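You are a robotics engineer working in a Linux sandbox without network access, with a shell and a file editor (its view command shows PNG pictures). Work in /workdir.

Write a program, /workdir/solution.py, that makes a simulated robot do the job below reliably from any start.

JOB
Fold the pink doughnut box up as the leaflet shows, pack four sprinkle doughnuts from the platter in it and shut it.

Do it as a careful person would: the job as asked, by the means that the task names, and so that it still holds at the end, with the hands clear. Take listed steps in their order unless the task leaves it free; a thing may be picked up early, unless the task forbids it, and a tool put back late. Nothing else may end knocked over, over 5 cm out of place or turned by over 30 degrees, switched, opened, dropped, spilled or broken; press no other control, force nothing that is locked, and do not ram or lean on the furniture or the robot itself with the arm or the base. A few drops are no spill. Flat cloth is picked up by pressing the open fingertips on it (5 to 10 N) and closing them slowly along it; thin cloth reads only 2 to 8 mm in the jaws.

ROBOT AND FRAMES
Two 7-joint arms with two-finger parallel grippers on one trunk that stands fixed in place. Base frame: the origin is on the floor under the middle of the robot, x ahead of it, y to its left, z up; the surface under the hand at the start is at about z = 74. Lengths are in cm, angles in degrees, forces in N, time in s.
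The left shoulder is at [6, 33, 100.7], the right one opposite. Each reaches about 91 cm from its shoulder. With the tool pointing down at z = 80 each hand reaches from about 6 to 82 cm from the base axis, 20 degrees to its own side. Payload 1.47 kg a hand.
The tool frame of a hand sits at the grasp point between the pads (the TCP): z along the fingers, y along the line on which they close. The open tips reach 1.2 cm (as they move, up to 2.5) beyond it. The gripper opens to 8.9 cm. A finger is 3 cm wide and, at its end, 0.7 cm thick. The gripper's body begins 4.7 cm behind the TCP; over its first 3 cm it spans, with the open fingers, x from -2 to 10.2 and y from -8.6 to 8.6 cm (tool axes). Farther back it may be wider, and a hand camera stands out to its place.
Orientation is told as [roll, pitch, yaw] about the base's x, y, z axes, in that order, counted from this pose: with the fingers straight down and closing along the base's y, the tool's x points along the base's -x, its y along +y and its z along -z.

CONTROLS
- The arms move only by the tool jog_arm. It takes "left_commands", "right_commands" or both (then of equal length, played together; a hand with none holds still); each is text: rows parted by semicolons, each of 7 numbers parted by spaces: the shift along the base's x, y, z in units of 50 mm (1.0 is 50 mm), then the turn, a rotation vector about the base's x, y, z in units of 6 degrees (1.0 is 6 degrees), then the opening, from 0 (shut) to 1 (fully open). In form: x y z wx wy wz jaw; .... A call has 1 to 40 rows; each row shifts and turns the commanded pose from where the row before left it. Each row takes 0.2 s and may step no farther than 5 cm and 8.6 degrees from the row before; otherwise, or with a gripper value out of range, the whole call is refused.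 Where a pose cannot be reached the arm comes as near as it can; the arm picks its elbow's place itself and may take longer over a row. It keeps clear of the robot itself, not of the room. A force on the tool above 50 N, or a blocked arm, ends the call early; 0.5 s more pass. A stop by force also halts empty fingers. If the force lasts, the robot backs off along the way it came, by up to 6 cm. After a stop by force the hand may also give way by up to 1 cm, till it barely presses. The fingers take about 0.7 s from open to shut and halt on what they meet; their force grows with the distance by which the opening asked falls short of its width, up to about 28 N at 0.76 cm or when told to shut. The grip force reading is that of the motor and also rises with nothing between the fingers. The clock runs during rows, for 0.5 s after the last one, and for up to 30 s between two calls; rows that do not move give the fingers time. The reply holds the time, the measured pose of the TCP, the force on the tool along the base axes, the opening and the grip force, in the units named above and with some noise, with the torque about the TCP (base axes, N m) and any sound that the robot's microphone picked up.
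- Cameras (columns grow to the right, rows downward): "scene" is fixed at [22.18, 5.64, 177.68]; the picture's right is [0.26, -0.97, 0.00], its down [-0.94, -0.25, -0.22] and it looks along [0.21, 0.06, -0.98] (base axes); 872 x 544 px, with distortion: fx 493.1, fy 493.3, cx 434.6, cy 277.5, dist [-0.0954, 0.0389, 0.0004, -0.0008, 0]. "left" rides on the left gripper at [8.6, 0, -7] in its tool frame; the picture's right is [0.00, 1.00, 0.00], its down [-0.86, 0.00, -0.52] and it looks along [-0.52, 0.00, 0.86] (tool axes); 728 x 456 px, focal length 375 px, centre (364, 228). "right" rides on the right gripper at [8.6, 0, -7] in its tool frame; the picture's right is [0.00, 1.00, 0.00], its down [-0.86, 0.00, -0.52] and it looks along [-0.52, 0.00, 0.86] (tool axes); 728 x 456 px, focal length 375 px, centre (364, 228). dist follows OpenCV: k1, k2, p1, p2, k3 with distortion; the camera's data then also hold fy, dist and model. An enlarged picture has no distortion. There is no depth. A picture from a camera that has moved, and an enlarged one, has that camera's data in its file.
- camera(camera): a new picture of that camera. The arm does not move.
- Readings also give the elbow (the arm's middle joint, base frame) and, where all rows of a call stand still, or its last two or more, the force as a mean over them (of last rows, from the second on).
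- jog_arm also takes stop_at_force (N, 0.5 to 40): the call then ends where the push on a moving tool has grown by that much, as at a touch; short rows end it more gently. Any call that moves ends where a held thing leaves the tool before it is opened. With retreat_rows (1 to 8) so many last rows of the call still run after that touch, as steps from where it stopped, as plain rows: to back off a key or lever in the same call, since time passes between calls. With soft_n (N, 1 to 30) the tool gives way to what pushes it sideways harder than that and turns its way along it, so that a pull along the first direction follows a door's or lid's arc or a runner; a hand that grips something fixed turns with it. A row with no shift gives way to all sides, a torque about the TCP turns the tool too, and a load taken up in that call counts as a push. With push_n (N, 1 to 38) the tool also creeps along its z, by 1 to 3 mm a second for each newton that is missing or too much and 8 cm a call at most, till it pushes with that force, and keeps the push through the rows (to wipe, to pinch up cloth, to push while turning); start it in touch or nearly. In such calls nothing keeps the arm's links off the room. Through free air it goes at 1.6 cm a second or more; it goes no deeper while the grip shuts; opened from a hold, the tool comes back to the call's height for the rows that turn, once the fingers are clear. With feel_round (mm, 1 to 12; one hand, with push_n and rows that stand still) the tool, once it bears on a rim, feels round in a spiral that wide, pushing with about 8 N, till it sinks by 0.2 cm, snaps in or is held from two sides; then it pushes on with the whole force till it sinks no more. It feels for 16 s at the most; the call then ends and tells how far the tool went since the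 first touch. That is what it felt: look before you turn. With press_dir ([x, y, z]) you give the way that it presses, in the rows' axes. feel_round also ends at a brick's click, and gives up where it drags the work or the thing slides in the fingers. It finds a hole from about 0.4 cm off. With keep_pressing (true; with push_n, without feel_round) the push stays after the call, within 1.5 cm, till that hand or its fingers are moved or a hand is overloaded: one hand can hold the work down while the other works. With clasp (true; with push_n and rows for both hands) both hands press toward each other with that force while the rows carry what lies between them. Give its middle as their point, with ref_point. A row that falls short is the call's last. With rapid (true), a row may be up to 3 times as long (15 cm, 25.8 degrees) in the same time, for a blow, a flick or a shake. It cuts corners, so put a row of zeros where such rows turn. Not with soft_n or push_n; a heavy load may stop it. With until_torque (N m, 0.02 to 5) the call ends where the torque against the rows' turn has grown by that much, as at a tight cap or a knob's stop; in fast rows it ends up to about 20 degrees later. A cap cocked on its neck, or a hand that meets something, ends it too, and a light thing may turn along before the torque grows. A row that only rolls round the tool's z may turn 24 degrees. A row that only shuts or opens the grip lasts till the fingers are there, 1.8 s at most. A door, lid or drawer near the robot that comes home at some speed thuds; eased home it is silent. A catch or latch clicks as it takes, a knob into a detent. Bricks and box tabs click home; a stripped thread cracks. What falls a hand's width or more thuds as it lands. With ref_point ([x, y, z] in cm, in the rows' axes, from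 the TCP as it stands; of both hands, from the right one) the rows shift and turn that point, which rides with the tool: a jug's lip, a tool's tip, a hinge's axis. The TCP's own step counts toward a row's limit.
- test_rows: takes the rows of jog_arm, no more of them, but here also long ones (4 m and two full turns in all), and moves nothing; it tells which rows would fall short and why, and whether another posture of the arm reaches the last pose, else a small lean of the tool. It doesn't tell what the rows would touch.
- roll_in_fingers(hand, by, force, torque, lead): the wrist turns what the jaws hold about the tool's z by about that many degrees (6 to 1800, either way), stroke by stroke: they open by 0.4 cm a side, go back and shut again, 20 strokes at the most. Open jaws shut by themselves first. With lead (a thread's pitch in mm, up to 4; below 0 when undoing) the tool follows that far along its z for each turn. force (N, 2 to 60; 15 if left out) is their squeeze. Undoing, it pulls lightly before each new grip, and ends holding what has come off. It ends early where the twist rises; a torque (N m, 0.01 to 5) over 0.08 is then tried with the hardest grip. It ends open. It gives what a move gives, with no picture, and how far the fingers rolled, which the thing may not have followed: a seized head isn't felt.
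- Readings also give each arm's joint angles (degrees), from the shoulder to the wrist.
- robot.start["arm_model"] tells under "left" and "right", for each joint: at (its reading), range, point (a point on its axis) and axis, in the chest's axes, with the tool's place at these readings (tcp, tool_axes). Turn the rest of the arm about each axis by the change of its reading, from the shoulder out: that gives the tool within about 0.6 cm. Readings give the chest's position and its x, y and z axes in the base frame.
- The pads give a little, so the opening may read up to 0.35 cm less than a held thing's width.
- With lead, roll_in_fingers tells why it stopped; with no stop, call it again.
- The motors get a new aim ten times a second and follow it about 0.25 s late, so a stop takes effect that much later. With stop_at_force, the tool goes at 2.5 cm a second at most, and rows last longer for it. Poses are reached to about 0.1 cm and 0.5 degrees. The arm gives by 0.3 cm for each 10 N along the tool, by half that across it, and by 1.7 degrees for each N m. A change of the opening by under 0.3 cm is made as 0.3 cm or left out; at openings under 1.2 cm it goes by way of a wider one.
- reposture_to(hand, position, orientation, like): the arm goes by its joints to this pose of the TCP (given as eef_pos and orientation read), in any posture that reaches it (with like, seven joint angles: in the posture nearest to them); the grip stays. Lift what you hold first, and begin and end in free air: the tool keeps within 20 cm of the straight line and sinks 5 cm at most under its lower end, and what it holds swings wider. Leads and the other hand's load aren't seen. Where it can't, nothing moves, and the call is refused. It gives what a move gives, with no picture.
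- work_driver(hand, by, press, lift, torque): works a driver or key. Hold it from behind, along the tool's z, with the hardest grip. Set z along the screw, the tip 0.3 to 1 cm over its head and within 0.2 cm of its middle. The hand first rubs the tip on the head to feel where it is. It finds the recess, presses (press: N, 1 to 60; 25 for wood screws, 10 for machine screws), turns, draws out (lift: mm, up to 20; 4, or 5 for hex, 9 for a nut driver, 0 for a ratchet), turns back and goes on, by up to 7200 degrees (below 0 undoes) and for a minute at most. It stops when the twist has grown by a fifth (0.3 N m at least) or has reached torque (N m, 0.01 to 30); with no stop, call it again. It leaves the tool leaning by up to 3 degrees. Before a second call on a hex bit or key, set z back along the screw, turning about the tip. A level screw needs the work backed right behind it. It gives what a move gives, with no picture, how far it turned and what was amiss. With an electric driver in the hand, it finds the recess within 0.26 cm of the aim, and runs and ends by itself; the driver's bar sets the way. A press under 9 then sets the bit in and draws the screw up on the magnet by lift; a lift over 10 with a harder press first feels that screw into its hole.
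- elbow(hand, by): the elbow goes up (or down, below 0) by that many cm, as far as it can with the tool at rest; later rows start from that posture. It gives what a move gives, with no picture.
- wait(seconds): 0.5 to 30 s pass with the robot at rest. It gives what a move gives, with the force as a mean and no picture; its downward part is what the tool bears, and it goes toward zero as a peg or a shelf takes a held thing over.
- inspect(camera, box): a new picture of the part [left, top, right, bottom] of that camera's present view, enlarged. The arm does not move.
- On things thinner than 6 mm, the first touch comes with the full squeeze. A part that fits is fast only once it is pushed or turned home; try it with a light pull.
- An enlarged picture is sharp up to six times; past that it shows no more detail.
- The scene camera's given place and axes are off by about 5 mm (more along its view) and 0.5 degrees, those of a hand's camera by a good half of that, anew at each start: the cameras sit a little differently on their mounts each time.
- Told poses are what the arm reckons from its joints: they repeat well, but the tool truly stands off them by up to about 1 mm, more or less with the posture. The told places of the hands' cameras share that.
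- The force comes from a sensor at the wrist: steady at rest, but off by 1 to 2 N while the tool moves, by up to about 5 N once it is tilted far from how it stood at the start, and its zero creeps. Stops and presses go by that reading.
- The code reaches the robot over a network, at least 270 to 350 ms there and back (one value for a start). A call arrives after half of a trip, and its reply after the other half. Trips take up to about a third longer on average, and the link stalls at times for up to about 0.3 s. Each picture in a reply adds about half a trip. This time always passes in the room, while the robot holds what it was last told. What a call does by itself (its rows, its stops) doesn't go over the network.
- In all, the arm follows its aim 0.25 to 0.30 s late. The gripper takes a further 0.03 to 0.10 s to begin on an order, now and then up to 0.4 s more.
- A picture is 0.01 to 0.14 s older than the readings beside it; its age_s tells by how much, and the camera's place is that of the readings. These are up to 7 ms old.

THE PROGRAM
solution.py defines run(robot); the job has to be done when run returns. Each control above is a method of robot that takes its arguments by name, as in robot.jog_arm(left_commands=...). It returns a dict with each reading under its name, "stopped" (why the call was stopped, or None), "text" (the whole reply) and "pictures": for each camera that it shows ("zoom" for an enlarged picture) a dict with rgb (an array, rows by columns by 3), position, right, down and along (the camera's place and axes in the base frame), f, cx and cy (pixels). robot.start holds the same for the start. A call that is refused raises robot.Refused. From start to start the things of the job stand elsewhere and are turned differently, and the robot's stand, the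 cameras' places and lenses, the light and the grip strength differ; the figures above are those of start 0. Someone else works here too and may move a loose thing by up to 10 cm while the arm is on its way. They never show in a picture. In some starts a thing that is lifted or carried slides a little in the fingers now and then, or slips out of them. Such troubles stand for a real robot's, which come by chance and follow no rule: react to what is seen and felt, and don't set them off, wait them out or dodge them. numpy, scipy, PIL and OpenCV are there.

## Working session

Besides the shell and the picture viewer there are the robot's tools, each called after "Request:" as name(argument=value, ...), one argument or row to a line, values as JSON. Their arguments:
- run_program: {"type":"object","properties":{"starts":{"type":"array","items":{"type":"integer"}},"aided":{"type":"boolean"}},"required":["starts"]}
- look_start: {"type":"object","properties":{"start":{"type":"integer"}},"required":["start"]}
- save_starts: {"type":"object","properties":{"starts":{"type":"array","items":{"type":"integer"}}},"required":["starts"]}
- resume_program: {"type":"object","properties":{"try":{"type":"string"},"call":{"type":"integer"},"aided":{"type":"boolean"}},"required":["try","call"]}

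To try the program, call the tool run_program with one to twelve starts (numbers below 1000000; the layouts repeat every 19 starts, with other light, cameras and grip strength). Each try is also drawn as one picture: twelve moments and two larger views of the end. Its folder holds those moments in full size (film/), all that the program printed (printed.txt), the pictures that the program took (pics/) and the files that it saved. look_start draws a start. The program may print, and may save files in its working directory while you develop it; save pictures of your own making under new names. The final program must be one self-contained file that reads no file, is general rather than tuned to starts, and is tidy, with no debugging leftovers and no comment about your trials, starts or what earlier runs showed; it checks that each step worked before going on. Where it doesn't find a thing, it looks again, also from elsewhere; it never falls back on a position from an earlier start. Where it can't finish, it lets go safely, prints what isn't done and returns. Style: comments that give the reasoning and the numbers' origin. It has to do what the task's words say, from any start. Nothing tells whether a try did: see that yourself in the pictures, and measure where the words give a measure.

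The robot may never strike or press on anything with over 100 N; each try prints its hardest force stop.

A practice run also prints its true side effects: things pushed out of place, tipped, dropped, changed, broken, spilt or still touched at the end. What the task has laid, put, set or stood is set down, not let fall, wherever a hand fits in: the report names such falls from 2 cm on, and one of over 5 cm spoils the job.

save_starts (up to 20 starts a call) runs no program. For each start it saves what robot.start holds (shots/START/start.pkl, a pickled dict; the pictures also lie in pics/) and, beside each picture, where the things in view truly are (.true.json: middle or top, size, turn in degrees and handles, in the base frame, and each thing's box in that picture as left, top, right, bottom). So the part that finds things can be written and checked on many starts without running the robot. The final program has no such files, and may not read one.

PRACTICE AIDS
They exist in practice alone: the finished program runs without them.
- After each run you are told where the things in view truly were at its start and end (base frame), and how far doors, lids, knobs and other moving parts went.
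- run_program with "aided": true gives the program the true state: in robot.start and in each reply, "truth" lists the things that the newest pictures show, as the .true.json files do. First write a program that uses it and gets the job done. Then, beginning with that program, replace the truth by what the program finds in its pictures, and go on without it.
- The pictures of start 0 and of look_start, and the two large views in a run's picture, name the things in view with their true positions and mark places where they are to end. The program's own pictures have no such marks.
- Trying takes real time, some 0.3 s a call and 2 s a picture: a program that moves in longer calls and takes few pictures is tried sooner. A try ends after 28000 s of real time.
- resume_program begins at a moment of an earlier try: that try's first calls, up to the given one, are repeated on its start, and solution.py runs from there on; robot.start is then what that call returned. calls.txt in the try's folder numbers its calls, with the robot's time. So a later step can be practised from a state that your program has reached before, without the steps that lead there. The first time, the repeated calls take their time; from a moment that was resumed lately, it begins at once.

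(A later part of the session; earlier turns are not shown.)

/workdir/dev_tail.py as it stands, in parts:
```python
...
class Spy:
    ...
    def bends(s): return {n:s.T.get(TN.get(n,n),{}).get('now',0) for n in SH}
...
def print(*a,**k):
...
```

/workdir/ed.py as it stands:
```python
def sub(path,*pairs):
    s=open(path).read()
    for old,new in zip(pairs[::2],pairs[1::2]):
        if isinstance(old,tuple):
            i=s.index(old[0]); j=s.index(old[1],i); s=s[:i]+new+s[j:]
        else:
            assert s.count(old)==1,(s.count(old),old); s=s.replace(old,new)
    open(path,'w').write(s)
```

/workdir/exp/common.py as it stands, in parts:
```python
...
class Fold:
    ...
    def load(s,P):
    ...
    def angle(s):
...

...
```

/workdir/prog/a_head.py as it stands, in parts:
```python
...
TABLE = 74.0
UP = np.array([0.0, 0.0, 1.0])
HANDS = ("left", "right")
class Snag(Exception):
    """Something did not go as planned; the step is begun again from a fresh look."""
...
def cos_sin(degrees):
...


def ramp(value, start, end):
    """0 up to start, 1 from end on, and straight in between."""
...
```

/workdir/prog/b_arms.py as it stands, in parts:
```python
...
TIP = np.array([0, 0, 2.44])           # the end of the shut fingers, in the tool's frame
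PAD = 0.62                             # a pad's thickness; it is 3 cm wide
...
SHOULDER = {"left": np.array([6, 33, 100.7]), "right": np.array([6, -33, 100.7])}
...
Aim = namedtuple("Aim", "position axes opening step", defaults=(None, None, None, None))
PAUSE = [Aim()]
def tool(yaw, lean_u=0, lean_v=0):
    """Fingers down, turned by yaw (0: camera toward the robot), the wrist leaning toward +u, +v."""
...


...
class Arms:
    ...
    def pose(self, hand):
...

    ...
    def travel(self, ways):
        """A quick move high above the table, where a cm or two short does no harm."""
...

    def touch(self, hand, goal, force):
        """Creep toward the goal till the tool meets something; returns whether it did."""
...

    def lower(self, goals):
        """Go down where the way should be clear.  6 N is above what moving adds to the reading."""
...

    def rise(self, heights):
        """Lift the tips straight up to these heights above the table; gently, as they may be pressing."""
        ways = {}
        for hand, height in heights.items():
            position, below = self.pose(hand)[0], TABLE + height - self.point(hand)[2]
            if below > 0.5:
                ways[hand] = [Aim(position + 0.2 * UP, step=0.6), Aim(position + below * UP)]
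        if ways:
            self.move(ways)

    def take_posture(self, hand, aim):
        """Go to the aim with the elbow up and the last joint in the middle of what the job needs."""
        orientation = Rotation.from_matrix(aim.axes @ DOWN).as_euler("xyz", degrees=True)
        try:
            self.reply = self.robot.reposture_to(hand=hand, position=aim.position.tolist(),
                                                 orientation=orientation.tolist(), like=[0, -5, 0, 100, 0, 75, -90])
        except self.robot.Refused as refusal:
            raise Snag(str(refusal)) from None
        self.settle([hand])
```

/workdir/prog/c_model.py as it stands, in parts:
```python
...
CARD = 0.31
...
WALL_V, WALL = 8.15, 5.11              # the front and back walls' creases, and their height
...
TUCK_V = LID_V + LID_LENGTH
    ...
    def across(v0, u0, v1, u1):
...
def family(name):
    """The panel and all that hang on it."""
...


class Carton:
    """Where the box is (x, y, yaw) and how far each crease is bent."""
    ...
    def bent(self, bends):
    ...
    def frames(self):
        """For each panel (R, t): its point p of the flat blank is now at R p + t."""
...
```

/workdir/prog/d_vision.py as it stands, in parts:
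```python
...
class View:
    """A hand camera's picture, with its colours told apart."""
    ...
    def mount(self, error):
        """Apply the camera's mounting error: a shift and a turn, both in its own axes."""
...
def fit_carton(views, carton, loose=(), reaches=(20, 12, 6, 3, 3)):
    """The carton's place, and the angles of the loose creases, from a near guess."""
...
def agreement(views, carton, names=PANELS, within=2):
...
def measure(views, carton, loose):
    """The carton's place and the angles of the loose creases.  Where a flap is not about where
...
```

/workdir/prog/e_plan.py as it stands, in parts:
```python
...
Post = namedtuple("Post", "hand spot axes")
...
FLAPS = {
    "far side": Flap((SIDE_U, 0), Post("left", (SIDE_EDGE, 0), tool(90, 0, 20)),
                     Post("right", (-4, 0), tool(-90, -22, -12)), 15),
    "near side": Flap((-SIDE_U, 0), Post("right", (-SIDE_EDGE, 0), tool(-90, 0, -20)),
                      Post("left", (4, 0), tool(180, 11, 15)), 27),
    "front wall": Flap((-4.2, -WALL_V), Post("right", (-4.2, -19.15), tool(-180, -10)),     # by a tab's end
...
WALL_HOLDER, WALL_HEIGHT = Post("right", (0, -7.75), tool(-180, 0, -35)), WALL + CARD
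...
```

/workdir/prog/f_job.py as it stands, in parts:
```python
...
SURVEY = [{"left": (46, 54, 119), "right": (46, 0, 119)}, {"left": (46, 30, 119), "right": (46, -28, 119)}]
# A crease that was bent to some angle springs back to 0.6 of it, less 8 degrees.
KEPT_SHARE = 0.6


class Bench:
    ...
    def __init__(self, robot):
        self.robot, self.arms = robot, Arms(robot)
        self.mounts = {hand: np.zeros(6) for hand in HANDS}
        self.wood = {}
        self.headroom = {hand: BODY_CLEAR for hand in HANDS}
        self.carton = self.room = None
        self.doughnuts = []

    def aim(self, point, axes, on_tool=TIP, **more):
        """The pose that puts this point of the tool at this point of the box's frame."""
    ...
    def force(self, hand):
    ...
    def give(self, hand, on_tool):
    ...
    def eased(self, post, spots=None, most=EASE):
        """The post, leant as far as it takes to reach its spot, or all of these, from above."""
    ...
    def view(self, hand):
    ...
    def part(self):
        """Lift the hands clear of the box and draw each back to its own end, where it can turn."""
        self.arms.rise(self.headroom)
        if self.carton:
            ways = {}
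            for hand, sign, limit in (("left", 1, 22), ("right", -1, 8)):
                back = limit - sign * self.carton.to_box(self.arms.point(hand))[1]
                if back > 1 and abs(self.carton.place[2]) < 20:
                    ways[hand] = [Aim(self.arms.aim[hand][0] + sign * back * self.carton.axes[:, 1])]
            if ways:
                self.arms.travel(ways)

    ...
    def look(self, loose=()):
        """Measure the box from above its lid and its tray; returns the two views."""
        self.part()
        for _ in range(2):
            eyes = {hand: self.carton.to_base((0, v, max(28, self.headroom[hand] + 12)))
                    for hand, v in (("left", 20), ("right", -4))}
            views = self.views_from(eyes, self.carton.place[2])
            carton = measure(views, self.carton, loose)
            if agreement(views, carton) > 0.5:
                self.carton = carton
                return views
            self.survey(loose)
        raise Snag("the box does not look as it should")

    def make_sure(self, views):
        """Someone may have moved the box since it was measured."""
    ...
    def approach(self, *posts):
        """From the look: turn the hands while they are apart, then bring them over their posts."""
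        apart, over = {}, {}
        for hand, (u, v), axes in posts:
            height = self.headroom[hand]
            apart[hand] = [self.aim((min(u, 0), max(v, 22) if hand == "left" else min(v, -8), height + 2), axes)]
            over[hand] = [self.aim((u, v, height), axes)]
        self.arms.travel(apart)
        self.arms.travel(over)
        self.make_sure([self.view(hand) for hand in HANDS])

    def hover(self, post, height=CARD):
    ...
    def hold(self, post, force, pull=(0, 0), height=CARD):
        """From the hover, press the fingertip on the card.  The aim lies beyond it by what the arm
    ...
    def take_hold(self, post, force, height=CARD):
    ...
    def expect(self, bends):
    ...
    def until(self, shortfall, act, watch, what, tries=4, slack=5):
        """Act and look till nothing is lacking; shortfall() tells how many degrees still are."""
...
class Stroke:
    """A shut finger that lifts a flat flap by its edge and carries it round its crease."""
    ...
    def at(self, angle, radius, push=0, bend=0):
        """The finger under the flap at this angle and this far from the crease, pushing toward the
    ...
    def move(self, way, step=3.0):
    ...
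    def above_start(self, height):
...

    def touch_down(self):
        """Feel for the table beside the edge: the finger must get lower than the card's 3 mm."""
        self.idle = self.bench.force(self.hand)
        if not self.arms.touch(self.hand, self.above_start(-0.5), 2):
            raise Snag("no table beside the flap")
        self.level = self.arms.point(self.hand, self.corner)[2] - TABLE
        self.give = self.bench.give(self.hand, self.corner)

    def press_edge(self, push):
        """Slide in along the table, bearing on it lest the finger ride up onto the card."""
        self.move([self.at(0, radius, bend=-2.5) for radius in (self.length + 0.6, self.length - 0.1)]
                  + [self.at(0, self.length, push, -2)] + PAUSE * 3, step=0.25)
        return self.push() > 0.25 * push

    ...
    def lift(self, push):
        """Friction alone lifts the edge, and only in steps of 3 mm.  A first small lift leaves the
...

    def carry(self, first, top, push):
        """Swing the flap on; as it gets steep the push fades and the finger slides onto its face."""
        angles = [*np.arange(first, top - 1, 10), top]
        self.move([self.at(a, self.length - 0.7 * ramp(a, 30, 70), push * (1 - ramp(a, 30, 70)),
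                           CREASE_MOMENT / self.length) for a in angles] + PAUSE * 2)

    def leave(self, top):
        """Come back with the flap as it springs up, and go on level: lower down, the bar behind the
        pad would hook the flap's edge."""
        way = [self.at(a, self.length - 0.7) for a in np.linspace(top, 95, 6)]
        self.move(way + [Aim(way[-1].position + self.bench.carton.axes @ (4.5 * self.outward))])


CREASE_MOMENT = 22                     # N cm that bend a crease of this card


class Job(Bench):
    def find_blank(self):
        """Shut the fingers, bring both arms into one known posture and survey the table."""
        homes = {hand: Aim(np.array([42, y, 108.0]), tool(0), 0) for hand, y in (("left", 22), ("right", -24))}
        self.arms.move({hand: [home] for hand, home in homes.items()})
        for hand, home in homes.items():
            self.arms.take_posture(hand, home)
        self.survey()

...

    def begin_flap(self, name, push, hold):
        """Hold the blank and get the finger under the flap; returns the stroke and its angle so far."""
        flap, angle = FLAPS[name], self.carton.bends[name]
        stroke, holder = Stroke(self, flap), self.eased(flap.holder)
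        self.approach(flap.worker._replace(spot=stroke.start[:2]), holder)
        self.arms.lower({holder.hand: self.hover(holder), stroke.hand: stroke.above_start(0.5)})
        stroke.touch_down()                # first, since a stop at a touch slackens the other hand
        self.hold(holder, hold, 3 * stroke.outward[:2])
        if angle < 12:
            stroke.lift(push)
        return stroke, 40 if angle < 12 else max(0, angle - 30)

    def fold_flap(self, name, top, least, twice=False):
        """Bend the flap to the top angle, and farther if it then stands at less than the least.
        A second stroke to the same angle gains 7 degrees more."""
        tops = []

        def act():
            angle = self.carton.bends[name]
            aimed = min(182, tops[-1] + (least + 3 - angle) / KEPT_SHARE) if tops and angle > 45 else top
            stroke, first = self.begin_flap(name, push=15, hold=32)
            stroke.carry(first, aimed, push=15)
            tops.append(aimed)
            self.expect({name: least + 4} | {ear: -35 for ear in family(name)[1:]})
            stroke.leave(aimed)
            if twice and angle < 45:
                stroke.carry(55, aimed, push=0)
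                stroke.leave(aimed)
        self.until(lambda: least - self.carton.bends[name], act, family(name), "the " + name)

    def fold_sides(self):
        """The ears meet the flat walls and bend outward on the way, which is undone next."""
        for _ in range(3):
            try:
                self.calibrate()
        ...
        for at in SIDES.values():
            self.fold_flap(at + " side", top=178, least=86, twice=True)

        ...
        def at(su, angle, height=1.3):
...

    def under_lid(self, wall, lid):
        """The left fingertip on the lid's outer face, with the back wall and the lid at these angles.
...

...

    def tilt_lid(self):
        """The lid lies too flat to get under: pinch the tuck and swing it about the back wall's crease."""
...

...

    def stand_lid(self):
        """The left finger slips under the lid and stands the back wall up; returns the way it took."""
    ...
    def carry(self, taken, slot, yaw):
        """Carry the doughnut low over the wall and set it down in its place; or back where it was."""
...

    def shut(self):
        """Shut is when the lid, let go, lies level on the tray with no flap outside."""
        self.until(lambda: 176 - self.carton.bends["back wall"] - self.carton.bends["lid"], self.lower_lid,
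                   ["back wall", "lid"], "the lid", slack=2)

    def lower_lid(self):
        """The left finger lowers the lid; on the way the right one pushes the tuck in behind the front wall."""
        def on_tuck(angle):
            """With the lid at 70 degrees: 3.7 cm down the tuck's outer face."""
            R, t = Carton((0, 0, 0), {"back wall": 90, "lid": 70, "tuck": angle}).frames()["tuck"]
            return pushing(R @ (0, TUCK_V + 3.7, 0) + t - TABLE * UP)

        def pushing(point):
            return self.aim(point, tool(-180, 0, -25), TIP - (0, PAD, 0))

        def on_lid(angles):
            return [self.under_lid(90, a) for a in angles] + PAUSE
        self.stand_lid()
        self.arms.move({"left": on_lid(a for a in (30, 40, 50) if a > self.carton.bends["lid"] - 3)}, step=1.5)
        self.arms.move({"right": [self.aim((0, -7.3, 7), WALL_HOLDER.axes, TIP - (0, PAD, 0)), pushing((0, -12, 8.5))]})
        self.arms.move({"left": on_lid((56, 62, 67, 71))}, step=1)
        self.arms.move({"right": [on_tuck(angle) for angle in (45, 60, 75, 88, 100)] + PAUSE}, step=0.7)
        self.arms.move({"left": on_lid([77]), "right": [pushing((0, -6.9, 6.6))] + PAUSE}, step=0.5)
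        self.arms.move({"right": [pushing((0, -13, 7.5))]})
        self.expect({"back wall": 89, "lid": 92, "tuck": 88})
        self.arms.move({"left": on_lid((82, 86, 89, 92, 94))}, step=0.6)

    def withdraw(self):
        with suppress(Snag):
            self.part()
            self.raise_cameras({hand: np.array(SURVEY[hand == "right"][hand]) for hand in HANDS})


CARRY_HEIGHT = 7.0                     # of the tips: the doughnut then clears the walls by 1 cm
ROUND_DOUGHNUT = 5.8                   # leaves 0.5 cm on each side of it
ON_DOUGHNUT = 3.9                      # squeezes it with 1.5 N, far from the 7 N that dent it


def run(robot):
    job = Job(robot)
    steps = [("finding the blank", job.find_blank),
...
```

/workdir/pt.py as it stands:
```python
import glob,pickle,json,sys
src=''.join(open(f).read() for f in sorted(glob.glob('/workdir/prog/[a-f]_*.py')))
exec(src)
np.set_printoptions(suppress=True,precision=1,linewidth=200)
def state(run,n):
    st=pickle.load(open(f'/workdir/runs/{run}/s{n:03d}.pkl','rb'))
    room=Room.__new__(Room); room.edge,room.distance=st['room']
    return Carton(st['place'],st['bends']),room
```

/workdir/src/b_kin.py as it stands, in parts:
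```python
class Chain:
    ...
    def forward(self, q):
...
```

Request:
resume_program(
  try="058_start6",
  call=123,
  aided=true,
)

```text
start 6: the program ran to its end; ended at 481 s after 68 calls; force stops 0; side effects: none; picture: runs/059_start6/film.png
truly, at the start (base frame, cm): pink doughnut box middle [49.6, 26.7, 74.1], turned 4.0 degrees; sprinkle doughnut middle [52.7, -5.4, 75.7], turned 84.0 degrees; pink doughnut box inside top [49.6, 26.9, 74.3], turned 4.0 degrees; sprinkle doughnut middle [50.6, -16.2, 75.7], turned 14.0 degrees; sprinkle doughnut middle [46.2, -9.6, 75.7], turned -56.0 degrees; sprinkle doughnut middle [57.0, -11.9, 75.7], turned 154.0 degrees; platter middle [51.6, -10.8, 74.9], turned -56.0 degrees; pink doughnut box left side middle [39.4, 26.1, 74.1], turned to -0.0 degrees (shut 90.0, open 0.0); pink doughnut box left back ear middle [38.7, 36.8, 74.1], turned to 0.0 degrees (shut 90.0, open 0.0); pink doughnut box left front ear middle [40.1, 15.4, 74.1], turned to -0.0 degrees (shut 90.0, open 0.0); pink doughnut box back wall middle [48.9, 37.5, 74.1], turned to -0.0 degrees (shut 90.0, open 0.0); pink doughnut box front wall middle [50.3, 16.0, 74.1], turned to -0.0 degrees (shut 90.0, open 0.0); pink doughnut box wall top middle [50.4, 13.2, 74.1], turned to -0.0 degrees (shut 90.0, open 0.0); pink doughnut box right side middle [59.8, 27.4, 74.1], turned to -0.0 degrees (shut 90.0, open 0.0); pink doughnut box inner wall middle [50.6, 10.3, 74.1], turned to 0.0 degrees (shut 90.0, open 0.0); pink doughnut box right back ear middle [59.1, 38.0, 74.1], turned to 0.0 degrees (shut 90.0, open 0.0)
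truly, at the end (base frame, cm): pink doughnut box middle [49.3, 27.4, 74.2], turned 4.0 degrees; sprinkle doughnut middle [52.7, -5.4, 75.7], turned 84.0 degrees; pink doughnut box inside top [49.3, 27.5, 74.3], turned 4.0 degrees; sprinkle doughnut middle [50.6, -16.2, 75.7], turned 14.0 degrees; sprinkle doughnut middle [46.2, -9.6, 75.7], turned -56.0 degrees; pink doughnut box wall top middle [49.8, 19.5, 79.3], turned to 89.2 degrees (shut 90.0, open 0.0); pink doughnut box inner wall middle [49.8, 19.9, 76.7], turned to 90.0 degrees (shut 90.0, open 0.0); pink doughnut box front wall middle [49.9, 19.2, 76.7], turned to 89.4 degrees (shut 90.0, open 0.0); pink doughnut box lid middle [47.8, 48.2, 74.1], turned to -0.0 degrees (shut 90.0, open 0.0); pink doughnut box left side middle [41.6, 26.8, 76.7], turned to 90.0 degrees (shut 90.0, open 0.0); pink doughnut box right side middle [56.9, 27.9, 76.7], turned to 90.0 degrees (shut 90.0, open 0.0); pink doughnut box lid flap middle [47.1, 58.0, 74.2], turned to 0.0 degrees (shut 90.0, open 0.0); pink doughnut box left lid wing middle [38.6, 47.9, 74.2], turned to 0.0 degrees (shut 90.0, open 0.0); pink doughnut box right lid wing middle [56.9, 49.2, 74.2], turned to 0.0 degrees (shut 90.0, open 0.0); pink doughnut box back wall middle [48.5, 38.1, 74.1], turned to -0.0 degrees (shut 90.0, open 0.0); pink doughnut box left back ear middle [43.9, 35.0, 76.7], turned to 87.1 degrees (shut 90.0, open 0.0)
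truly, parts that move: pink doughnut box left side turns from 90 (shut) to 0 (open) degrees: -0 at the start, -0 to 161.2 on the way, 90 at the end; pink doughnut box left back ear turns from 90 (shut) to 0 (open) degrees: 0 at the start, -78.8 to 87.4 on the way, 87.1 at the end; pink doughnut box left front ear turns from 90 (shut) to 0 (open) degrees: -0 at the start, -78.9 to 90.2 on the way, 89.6 at the end; pink doughnut box back wall turns from 90 (shut) to 0 (open) degrees: -0 at the start, -0 to 3.3 on the way, -0 at the end; pink doughnut box front wall turns from 90 (shut) to 0 (open) degrees: -0 at the start, -0.9 to 90.5 on the way, 89.4 at the end; pink doughnut box wall top turns from 90 (shut) to 0 (open) degrees: -0 at the start, -0 to 98 on the way, 89.2 at the end; pink doughnut box right side turns from 90 (shut) to 0 (open) degrees: -0 at the start, -0 to 161.3 on the way, 90 at the end; pink doughnut box inner wall turns from 90 (shut) to 0 (open) degrees: 0 at the start, 0 to 108.8 on the way, 90 at the end
the front wall: right hand out of reach, approached as far as the arm can: row 7 (row 7: the arm would meet the other arm; short by 0.9 cm and 0.0 degrees); looking again
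the front wall: right hand out of reach, approached as far as the arm can: row 3 (row 3: the arm would meet the other arm; short by 0.4 cm and 4.0 degrees); looking again
calls 191 real 269 {'NS': 90, 'FS': 90, 'NFE': 90, 'FFE': 90, 'NBE': 87, 'FBE': 87, 'NW': 0, 'FWi': 0, 'TU': 0, 'FW': 89, 'WT': 89, 'IW': 90, 'BW': 0, 'LID': 0}
```

```bash
cd /workdir; grep -E '^J' runs/059*/log.txt | sed -E 's/ +/ /g' | head; grep -E "^(120|121|122|123) " runs/058_start6/calls.txt
```

```text
J 130 l[ 71 48 -76 132 75 64 42][ 18 13 119] r[ 70 35 -27 112 16 29 30][ 15 -14 122]
J 136 l[ 71 48 -76 132 75 64 42][ 18 13 119] r[ 26 42 37 84 -37 60 69][ 25 -20 120]
J 148 l[ 68 41 -72 133 71 58 43][ 18 16 122] r[ 8 39 40 109 -49 40 74][ 27 -27 121]
J 151 l[ 68 41 -72 133 71 58 43][ 18 16 122] r[ 28 57 42 66 -37 66 64][ 28 -18 113]
J 163 l[ 49 23 -50 135 54 41 50][ 19 25 126] r[ 9 41 41 108 -50 42 76][ 27 -26 120]
120 304.2 s jog_arm
121 306.3 s jog_arm
122 306.7 s camera
123 307.3 s camera
```

```bash
cd /workdir
for s in 0 1 21 6 10 11 13 15; do echo -n "$s: "; grep -E '^[0-9]+ carry<fold_flap' runs/058_start$s/log.txt | sed -E 's/\([lr]F\[[^]]*\]\)//; s/.* [lr]\[[^]]*\] F\[ *([^]]*)\] w0.0 *([A-Za-z]+[0-9]+)?.*/\2(\1)/; s/ +/,/g' | tr '\n' ' '; grep -E '^==.*NS' runs/058_start$s/log.txt | head -1 | grep -oE '\[[^]]*\]|NS [0-9/]*' | tr '\n' ' ' | sed -E 's/\] \[[^]]*\]/]/'; echo; done
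```

```text
0: FS155(2,-1,26) FS161(-4,0,28) NS161(-12,-12,25) NS161(-12,-12,24) FWi172(0,-0,5) NW172(-3,-3,7) TU126(0,1,1) [48.3 22.7 -1.3] NS 91/90 
1: FS153(3,0,29) FS161(-5,2,28) NS162(-12,-10,26) NS162(-11,-12,26) FWi172(0,1,6) NW172(-2,-4,9) TU128(0,2,1) [46.5 19.   1.6] NS 91/91 
21: FS161(3,2,24) FS161(-2,4,28) NS149(-2,0,3) NS162(-14,-5,32) FWi172(-1,-0,6) NW172(-2,-3,8) TU126(-0,2,1) [44.8 10.1  2.5] NS 81/82 
6: FS156(4,-0,24) FS161(-4,0,28) NS161(-9,-8,22) NS161(-11,-11,22) [49.4 26.6  3.5] NS 90/90 
10: FS156(1,-0,26) FS161(-5,2,28) NS162(-15,-9,29) NS162(-14,-11,31) FWi172(-1,0,6) NW172(-4,-3,9) TU126(2,2,1) [48.8 12.5  0.1] NS 90/91 
11: FS156(2,0,27) FS161(-5,2,31) NS162(-13,-11,29) NS162(-12,-12,29) FWi172(-1,1,9) NW172(-2,-2,7) TU126(-1,1,2) [42.8 16.7 -0. ] NS 91/91 
13: FS161(1,1,26) FS162(-4,5,30) NS162(-12,-10,28) NS162(-12,-12,28) FWi172(-0,0,7) NW172(-2,-1,8) TU127(-1,3,1) [43.1 18.1 -0.1] NS 90/91 
15: FS153(3,0,29) FS161(-5,1,29) NS161(-13,-9,25) NS161(-13,-9,24) FWi172(1,1,8) NW172(-3,-2,8) TU127(1,2,2) [50.4 18.8  5.1] NS 90/91 
```

```bash
cd /workdir
python3 - <<'E'
from ed import sub
sub('prog/b_arms.py',
('    def rise(self, heights):','    def take_posture'),
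'''    def rise(self, heights):
        """Lift the tips straight up to these heights above the table; gently, as they may be pressing."""
        ways = {}
        for hand, height in heights.items():
            position, below = self.pose(hand)[0], TABLE + height - self.point(hand)[2]
            if below > 0.5:
                ways[hand] = [Aim(position + 0.2 * UP, step=0.6), Aim(position + below * UP)]
        if ways:
            self.move(ways, exact=False)

    def keep_elbow_out(self):
        """A far turn of the left hand swings its elbow in, where the right arm has to reach across."""
        if self.reply["left_elbow"][1] < SHOULDER["left"][1] - 9:
            with suppress(self.robot.Refused):
                self.reply = self.robot.elbow(hand="left", by=15)

''')
sub('prog/f_job.py',
'''# A crease that was bent to some angle springs back to 0.6 of it, less 8 degrees.
KEPT_SHARE = 0.6
''','''CREASE_MOMENT = 22                     # N cm that bend a crease of this card
CARRY_HEIGHT = 7.0                     # of the tips: the doughnut then clears the walls by 1 cm
ROUND_DOUGHNUT = 5.8                   # leaves 0.5 cm on each side of it
ON_DOUGHNUT = 3.9                      # squeezes it with 1.5 N, far from the 7 N that dent it
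''',
'''CREASE_MOMENT = 22                     # N cm that bend a crease of this card


class Job''','''class Job''',
'''CARRY_HEIGHT = 7.0                     # of the tips: the doughnut then clears the walls by 1 cm
ROUND_DOUGHNUT = 5.8                   # leaves 0.5 cm on each side of it
ON_DOUGHNUT = 3.9                      # squeezes it with 1.5 N, far from the 7 N that dent it


def run''','''def run''',
'''        self.carton = self.room = None
''','''        self.carton = self.room = None
        self.mishap = {}                   # how the box would stand if the present step went wrong
''',
'''        self.arms.rise(self.headroom)
        if self.carton:''','''        try:
            self.arms.rise(self.headroom)
        except Snag:                       # the hands may be in each other's way
            for hand in reversed(HANDS):
                self.arms.rise({hand: self.headroom[hand]})
        if self.carton:''',
'''            carton = measure(views, self.carton, loose)
            if agreement(views, carton) > 0.5:
                self.carton = carton
                return views
''','''            guesses = [self.carton] + [self.carton.bent(self.mishap)] * bool(self.mishap)
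            carton = max((measure(views, guess, loose) for guess in guesses), key=lambda seen: agreement(views, seen))
            if agreement(views, carton) > 0.5:
                self.carton = carton
                return views
''',
'''        self.arms.travel(apart)
''','''        self.arms.travel(apart)
        self.arms.keep_elbow_out()
''',
'''        self.make_sure([self.view(hand) for hand in HANDS])
        self.arms.lower({post.hand: self.hover(post) for post in posts})''',
'''        self.arms.keep_elbow_out()
        self.make_sure([self.view(hand) for hand in HANDS])
        self.arms.lower({post.hand: self.hover(post) for post in posts})''',
('    def carry(self, first, top, push):','    def leave(self, top):'),
'''    def carry(self, first, top, push=0, press=0):
        """Swing the flap on; as it gets steep the push fades and the finger slides onto its face.
        At the end it presses with so many N more."""
        self.move([self.at(a, self.length - 0.7 * ramp(a, 30, 70), push * (1 - ramp(a, 30, 70)),
                           CREASE_MOMENT / self.length + press * ramp(a, top - 30, top))
                   for a in (*np.arange(first, top - 1, 10), top)] + PAUSE * 2)

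''',
('    def fold_flap(self, name, top','    def fold_sides(self):'),
'''    def fold_flap(self, name, top, least, strokes=1, press=0):
        """Bend the flap to the top angle.  It springs back to 0.6 of that, less 8 degrees, and keeps
        some degrees more with each further stroke; it must keep the least."""
        def act():
            stroke, first = self.begin_flap(name, push=15, hold=32)
            for count in range(strokes):
                stroke.carry(55 if count else first, top, 0 if count else 15, press)
                self.expect({name: least + 4} | {ear: -35 for ear in family(name)[1:]})
                stroke.leave(top)
        self.until(lambda: least - self.carton.bends[name], act, family(name), "the " + name)

''',
'''        """The ears meet the flat walls and bend outward on the way, which is undone next."""''',
'''        """From 135 degrees on the ears meet the flat walls and bend outward, which takes some force;
        at 162 they let the side go no farther."""''',
'''top=178, least=86, twice=True)''','''top=160, least=86, strokes=2, press=22)''',
('    def under_lid(self, wall, lid):','    def tilt_lid(self):'),
'''    def on_lid(self, wall, lid, radius, lean, press=0):
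        """The left fingertip's front corner on the lid's outer face, this far from its crease, with the
        back wall and the lid at these angles."""
        def way(angle):
            return np.array([0, *cos_sin(angle)])
        point = (0, WALL_V, CARD / 2) + WALL * way(wall) + radius * way(wall + lid) - CARD / 2 * way(wall + lid + 90)
        point -= press * self.give("left", TIP)[:, 2]
        return self.aim(point, tool(270, 0, lean), TIP - (1.5, 0, 0), opening=0)

    def under_lid(self, wall, lid):
        """As the lid comes over, the finger stands up and moves toward the crease, out of the other's way."""
        return self.on_lid(wall, lid, radius=np.interp(lid, (15, 30, 40, 50), (13.4, 12, 10, 7)),
                           lean=np.interp(wall + lid, (35, 95, 120, 140), (35, 15, 15, 10)))

''',
('    def shut(self):','    def withdraw(self):'),
'''    def shut(self):
        """Shut is when the lid, let go, lies level on the tray: only the tuck inside it holds it there."""
        def gap():
            return 180 - self.carton.bends["back wall"] - self.carton.bends["lid"]
        self.mishap = {"back wall": 50, "lid": 48, "tuck": 60}
        self.until(lambda: gap() - 2, lambda: self.press_lid() if gap() < 12 else self.lower_lid(),
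                   ["back wall", "lid", "tuck"], "the lid", tries=5, slack=2)

    def lower_lid(self):
        """The left finger lowers the lid; on the way the right one pushes the tuck in behind the front wall."""
        def on_tuck(angle):
            """With the lid at 70 degrees: 3.7 cm down the tuck's outer face."""
            R, t = Carton((0, 0, 0), {"back wall": 90, "lid": 70, "tuck": angle}).frames()["tuck"]
            return pushing(R @ (0, TUCK_V + 3.7, 0) + t - TABLE * UP)

        def pushing(point):
            return self.aim(point, tool(-180, 0, -25), TIP - (0, PAD, 0))

        def flat(lid, press):
            """The tip's 3 cm lie flat on the lid and on the back wall's top.  So the hand's lean sets
            the lid's angle, and its press holds the box against the push on the tuck."""
            return self.on_lid(90, lid, 2.8, 90 - lid, press)
        self.stand_lid()
        self.arms.move({"left": [self.under_lid(90, a) for a in (30, 40, 50) if a > self.carton.bends["lid"] - 3]
                        + PAUSE}, step=1.5)
        self.arms.move({"right": [self.aim((0, -7.3, 7), WALL_HOLDER.axes, TIP - (0, PAD, 0)), pushing((0, -13, 9))]})
        self.arms.move({"left": [self.under_lid(90, a) for a in (56, 62, 67, 71)] + PAUSE * 2}, step=1)
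        # With nothing to hold it, the box has crept toward the right hand by up to 1 cm.
        self.expect({"back wall": 90, "lid": 68})
        self.carton = fit_carton([self.view(hand) for hand in HANDS], self.carton, ["lid", "tuck"])
        self.arms.move({"left": [flat(70, 0), flat(70, 14)] + PAUSE}, step=0.5)
        self.arms.move({"right": [on_tuck(angle) for angle in (20, 45, 60, 75, 88, 102)] + PAUSE}, step=0.7)
        # The finger stays on the tuck till that is 2 cm deep, and yields as the lid's edge comes forward.
        stops = ((73, -6.85), (76, -6.9), (79, -7.1), (82, -7.35), (84, -7.5))
        self.arms.move({"left": [aim for lid, _ in stops for aim in (flat(lid, 20), *PAUSE)],
                        "right": [aim for _, v in stops for aim in (pushing((0, v, 6.7)), *PAUSE)]})
        self.arms.move({"right": [pushing((0, -13, 7.5))]})
        self.expect({"back wall": 89, "lid": 91, "tuck": 87})
        self.arms.move({"left": [flat(lid, 20) for lid in (86, 88, 90, 91.5)] + PAUSE * 3})

    def press_lid(self):
        """Press the lid's front down till it is level; 3 N do that, 10 N tell that something jams."""
        post = Post("right", (0, -5), tool(-180))
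        self.approach(post)
        self.arms.move({"right": [self.aim((*post.spot, 10), post.axes)]})
        self.arms.touch("right", self.aim((*post.spot, WALL_HEIGHT - 0.2), post.axes), 10)
        self.expect({"back wall": 89, "lid": 91})

''')
E
cat vt.py | head -30
```

```text
import time,glob
from dev_util import load_start,shots,montage,Image,pickle
for f in ('a_head','c_model','d_vision'): exec(compile(open(f'/workdir/prog/{f}.py').read(),f,'exec'))
np.set_printoptions(suppress=True,precision=2,linewidth=170)
NAME={'near side':'left side','far side':'right side','near front ear':'left front ear','far front ear':'right front ear','near back ear':'left back ear','far back ear':'right back ear','near wing':'left lid wing','far wing':'right lid wing','tuck':'lid flap'}
def true_carton(T):
    b=T['pink doughnut box']
    return Carton([*b['centre'][:2],b['yaw']],{n:T.get(NAME.get(n,n),{}).get('now',0) for n in PANELS})
def draw(view,carton,k=1):
    im=cv2.resize(view.raw,None,fx=k,fy=k,interpolation=cv2.INTER_CUBIC)
    ids,px,ac=view.pink_edges(carton)
    if len(ids):
      off=view.edge_offsets(px,ac,4)
      for p,o in zip(px,off):
        c=(0,0,255) if np.isnan(o) else (0,255,0) if abs(o)<1 else (255,255,0) if abs(o)<2 else (255,0,0)
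        cv2.circle(im,tuple(np.round(((p+.5)*k-.5)*16).astype(int)),20,c,-1,cv2.LINE_AA,4)
    return im
_vi=View.__init__
def _init(self,hand,picture,wood=None): _vi(self,hand,picture,wood); self.raw=picture['rgb']
View.__init__=_init
```

```bash
cd /workdir; python3 - <<'E'
from ed import sub
sub('prog/f_job.py',
('    def begin_flap(self, name, push, hold):','    def fold_flap('),
'''    def begin_flap(self, name, push, hold):
        """Hold the blank and get the finger under the flap; returns the stroke and its angle so far."""
        flap, angle = FLAPS[name], self.carton.bends[name]
        stroke, holder = Stroke(self, flap), self.eased(flap.holder)
        self.approach(flap.worker._replace(spot=stroke.start[:2]), holder)
        if angle > 12:                     # bent before, it stands high enough for the finger
            first = max(6, angle - np.degrees(2.5 / stroke.length))
            self.take_hold(holder, hold)
            self.arms.move({stroke.hand: [stroke.at(first, stroke.length + 1)._replace(step=1)]})
            stroke.take_stock()
            return stroke, first
        self.arms.lower({holder.hand: self.hover(holder), stroke.hand: stroke.above_start(0.5)})
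        stroke.touch_down()                # first, since a stop at a touch slackens the other hand
        self.hold(holder, hold, 3 * stroke.outward[:2])
        stroke.lift(push)
        return stroke, 40

''',
('    def touch_down(self):','    def press_edge(self'),
'''    def take_stock(self):
        """The force reading and the arm's give in this posture, with the finger free."""
        self.idle, self.give = self.bench.force(self.hand), self.bench.give(self.hand, self.corner)

    def touch_down(self):
        """Feel for the table beside the edge: the finger must get lower than the card's 3 mm."""
        self.take_stock()
        if not self.arms.touch(self.hand, self.above_start(-0.5), 2):
            raise Snag("no table beside the flap")
        self.level = self.arms.point(self.hand, self.corner)[2] - TABLE

''')
E
cat >> pt.py <<'E'
def views(run,ns,st=None):
    out=[]
    for n in ns:
        d=pickle.load(open(f'/workdir/runs/{run}/v{n:03d}.pkl','rb')); p=d['pic']; p['rgb']=cv2.imdecode(p['rgb'],1)
        v=View(d['hand'],p,st and st['wood'].get(d['hand'])); v.raw=p['rgb']; v.truth=d['truth']
        out.append(v.mount(st['mounts'][d['hand']]) if st else v)
    return out
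def raw(run,n): return pickle.load(open(f'/workdir/runs/{run}/s{n:03d}.pkl','rb'))
E
ls runs/058_start10/s*.pkl | tail -4; cat > /tmp/a.py <<'E'
exec(open('/workdir/pt.py').read())
W=["back wall","lid","tuck"]
for run,s,ns in (('058_start10',351,(370,371)),('058_start13',351,(369,370)),('058_start13',351,(389,390)),('058_start11',None,None),('058_start21',None,None),('058_start0',None,None)):
    S=sorted(int(f[-7:-4]) for f in glob.glob(f'/workdir/runs/{run}/s*.pkl'))
    if s is None: s=S[-2]; ns=(S[-1]-1,S[-1])
    s=max(x for x in S if x<=s+1)
    st=raw(run,s); vs=views(run,ns,st); c=Carton(st['place'],st['bends']).bent({"back wall":89,"lid":91,"tuck":87})
    print(run,s,end=' ')
    for g in (c,c.bent({"back wall":50,"lid":48,"tuck":60})):
        m=measure(vs,g,W); print(m.place,[round(m.bends[k]) for k in W],'%.2f'%agreement(vs,m),end=' | ')
    print()
E
python3 /tmp/a.py
```

```text
runs/058_start10/s333.pkl
runs/058_start10/s351.pkl
runs/058_start10/s390.pkl
runs/058_start10/s406.pkl
058_start10 351 [48.2 11.4 -0. ] [89, 90, 87] 0.44 | [48.2 11.4  0.2] [49, 50, 60] 0.86 | 
058_start13 350 [42.9 17.2  0.4] [88, 92, 61] 0.44 | [43.  17.1  0.2] [46, 44, 37] 0.86 | 
058_start13 350 [42.9 17.6  0.4] [89, 91, 87] 0.43 | [42.9 17.6  0.2] [49, 53, 60] 0.86 | 
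058_start11 351 [42.3 15.8  1.5] [89, 91, 62] 0.94 | [42.3 15.8  1.5] [89, 55, 76] 0.49 | 
058_start21 361 [44.7  9.5  3.4] [88, 92, 62] 0.96 | [44.6  9.5  3.4] [88, 61, 76] 0.51 | 
058_start0 380 [46.1 16.2  0.9] [87, 93, 87] 0.94 | [46.1 16.2  1. ] [87, 65, 77] 0.53 | 
```

```bash
cd /workdir && wc -l prog/*.py && cat mk2.sh && ls runs | tail -30
```

```text
   43 prog/a_head.py
  191 prog/b_arms.py
  124 prog/c_model.py
  278 prog/d_vision.py
  119 prog/e_plan.py
  691 prog/f_job.py
 1446 total
#!/bin/bash
# mk2.sh            -> final solution.py
# mk2.sh dev        -> with logging
# mk2.sh RUN CALL step step.. -> resume from a look/survey state
cd /workdir
cat prog/[a-f]_*.py > solution.py
[ -z "$1" ] && exit
if [ "$1" = dev ]; then echo -e "\nCALL0=0;RESUME=None" >> solution.py
else r=$1; c=$2; shift 2; python3 - "$r" "$c" "$@" >> solution.py <<'P'
import sys; r,c,*st=sys.argv[1:]
print("\nCALL0=%d;RESUME='/workdir/runs/%s/s%03d.pkl';STEPS=%r"%(int(c),r,int(c),st))
P
fi
cat dev_tail.py >> solution.py
044_start3
045_start3
046_start3
047_start3
048_start3
049_start3
050_start3
051_start18
051_start3
051_start7
052_start3
053_start3
054_start3
055_start3
056_start12
056_start4
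056_start8
057_start12
057_start2
057_start4
057_start8
058_start0
058_start1
058_start10
058_start11
058_start13
058_start15
058_start21
058_start6
059_start6
```

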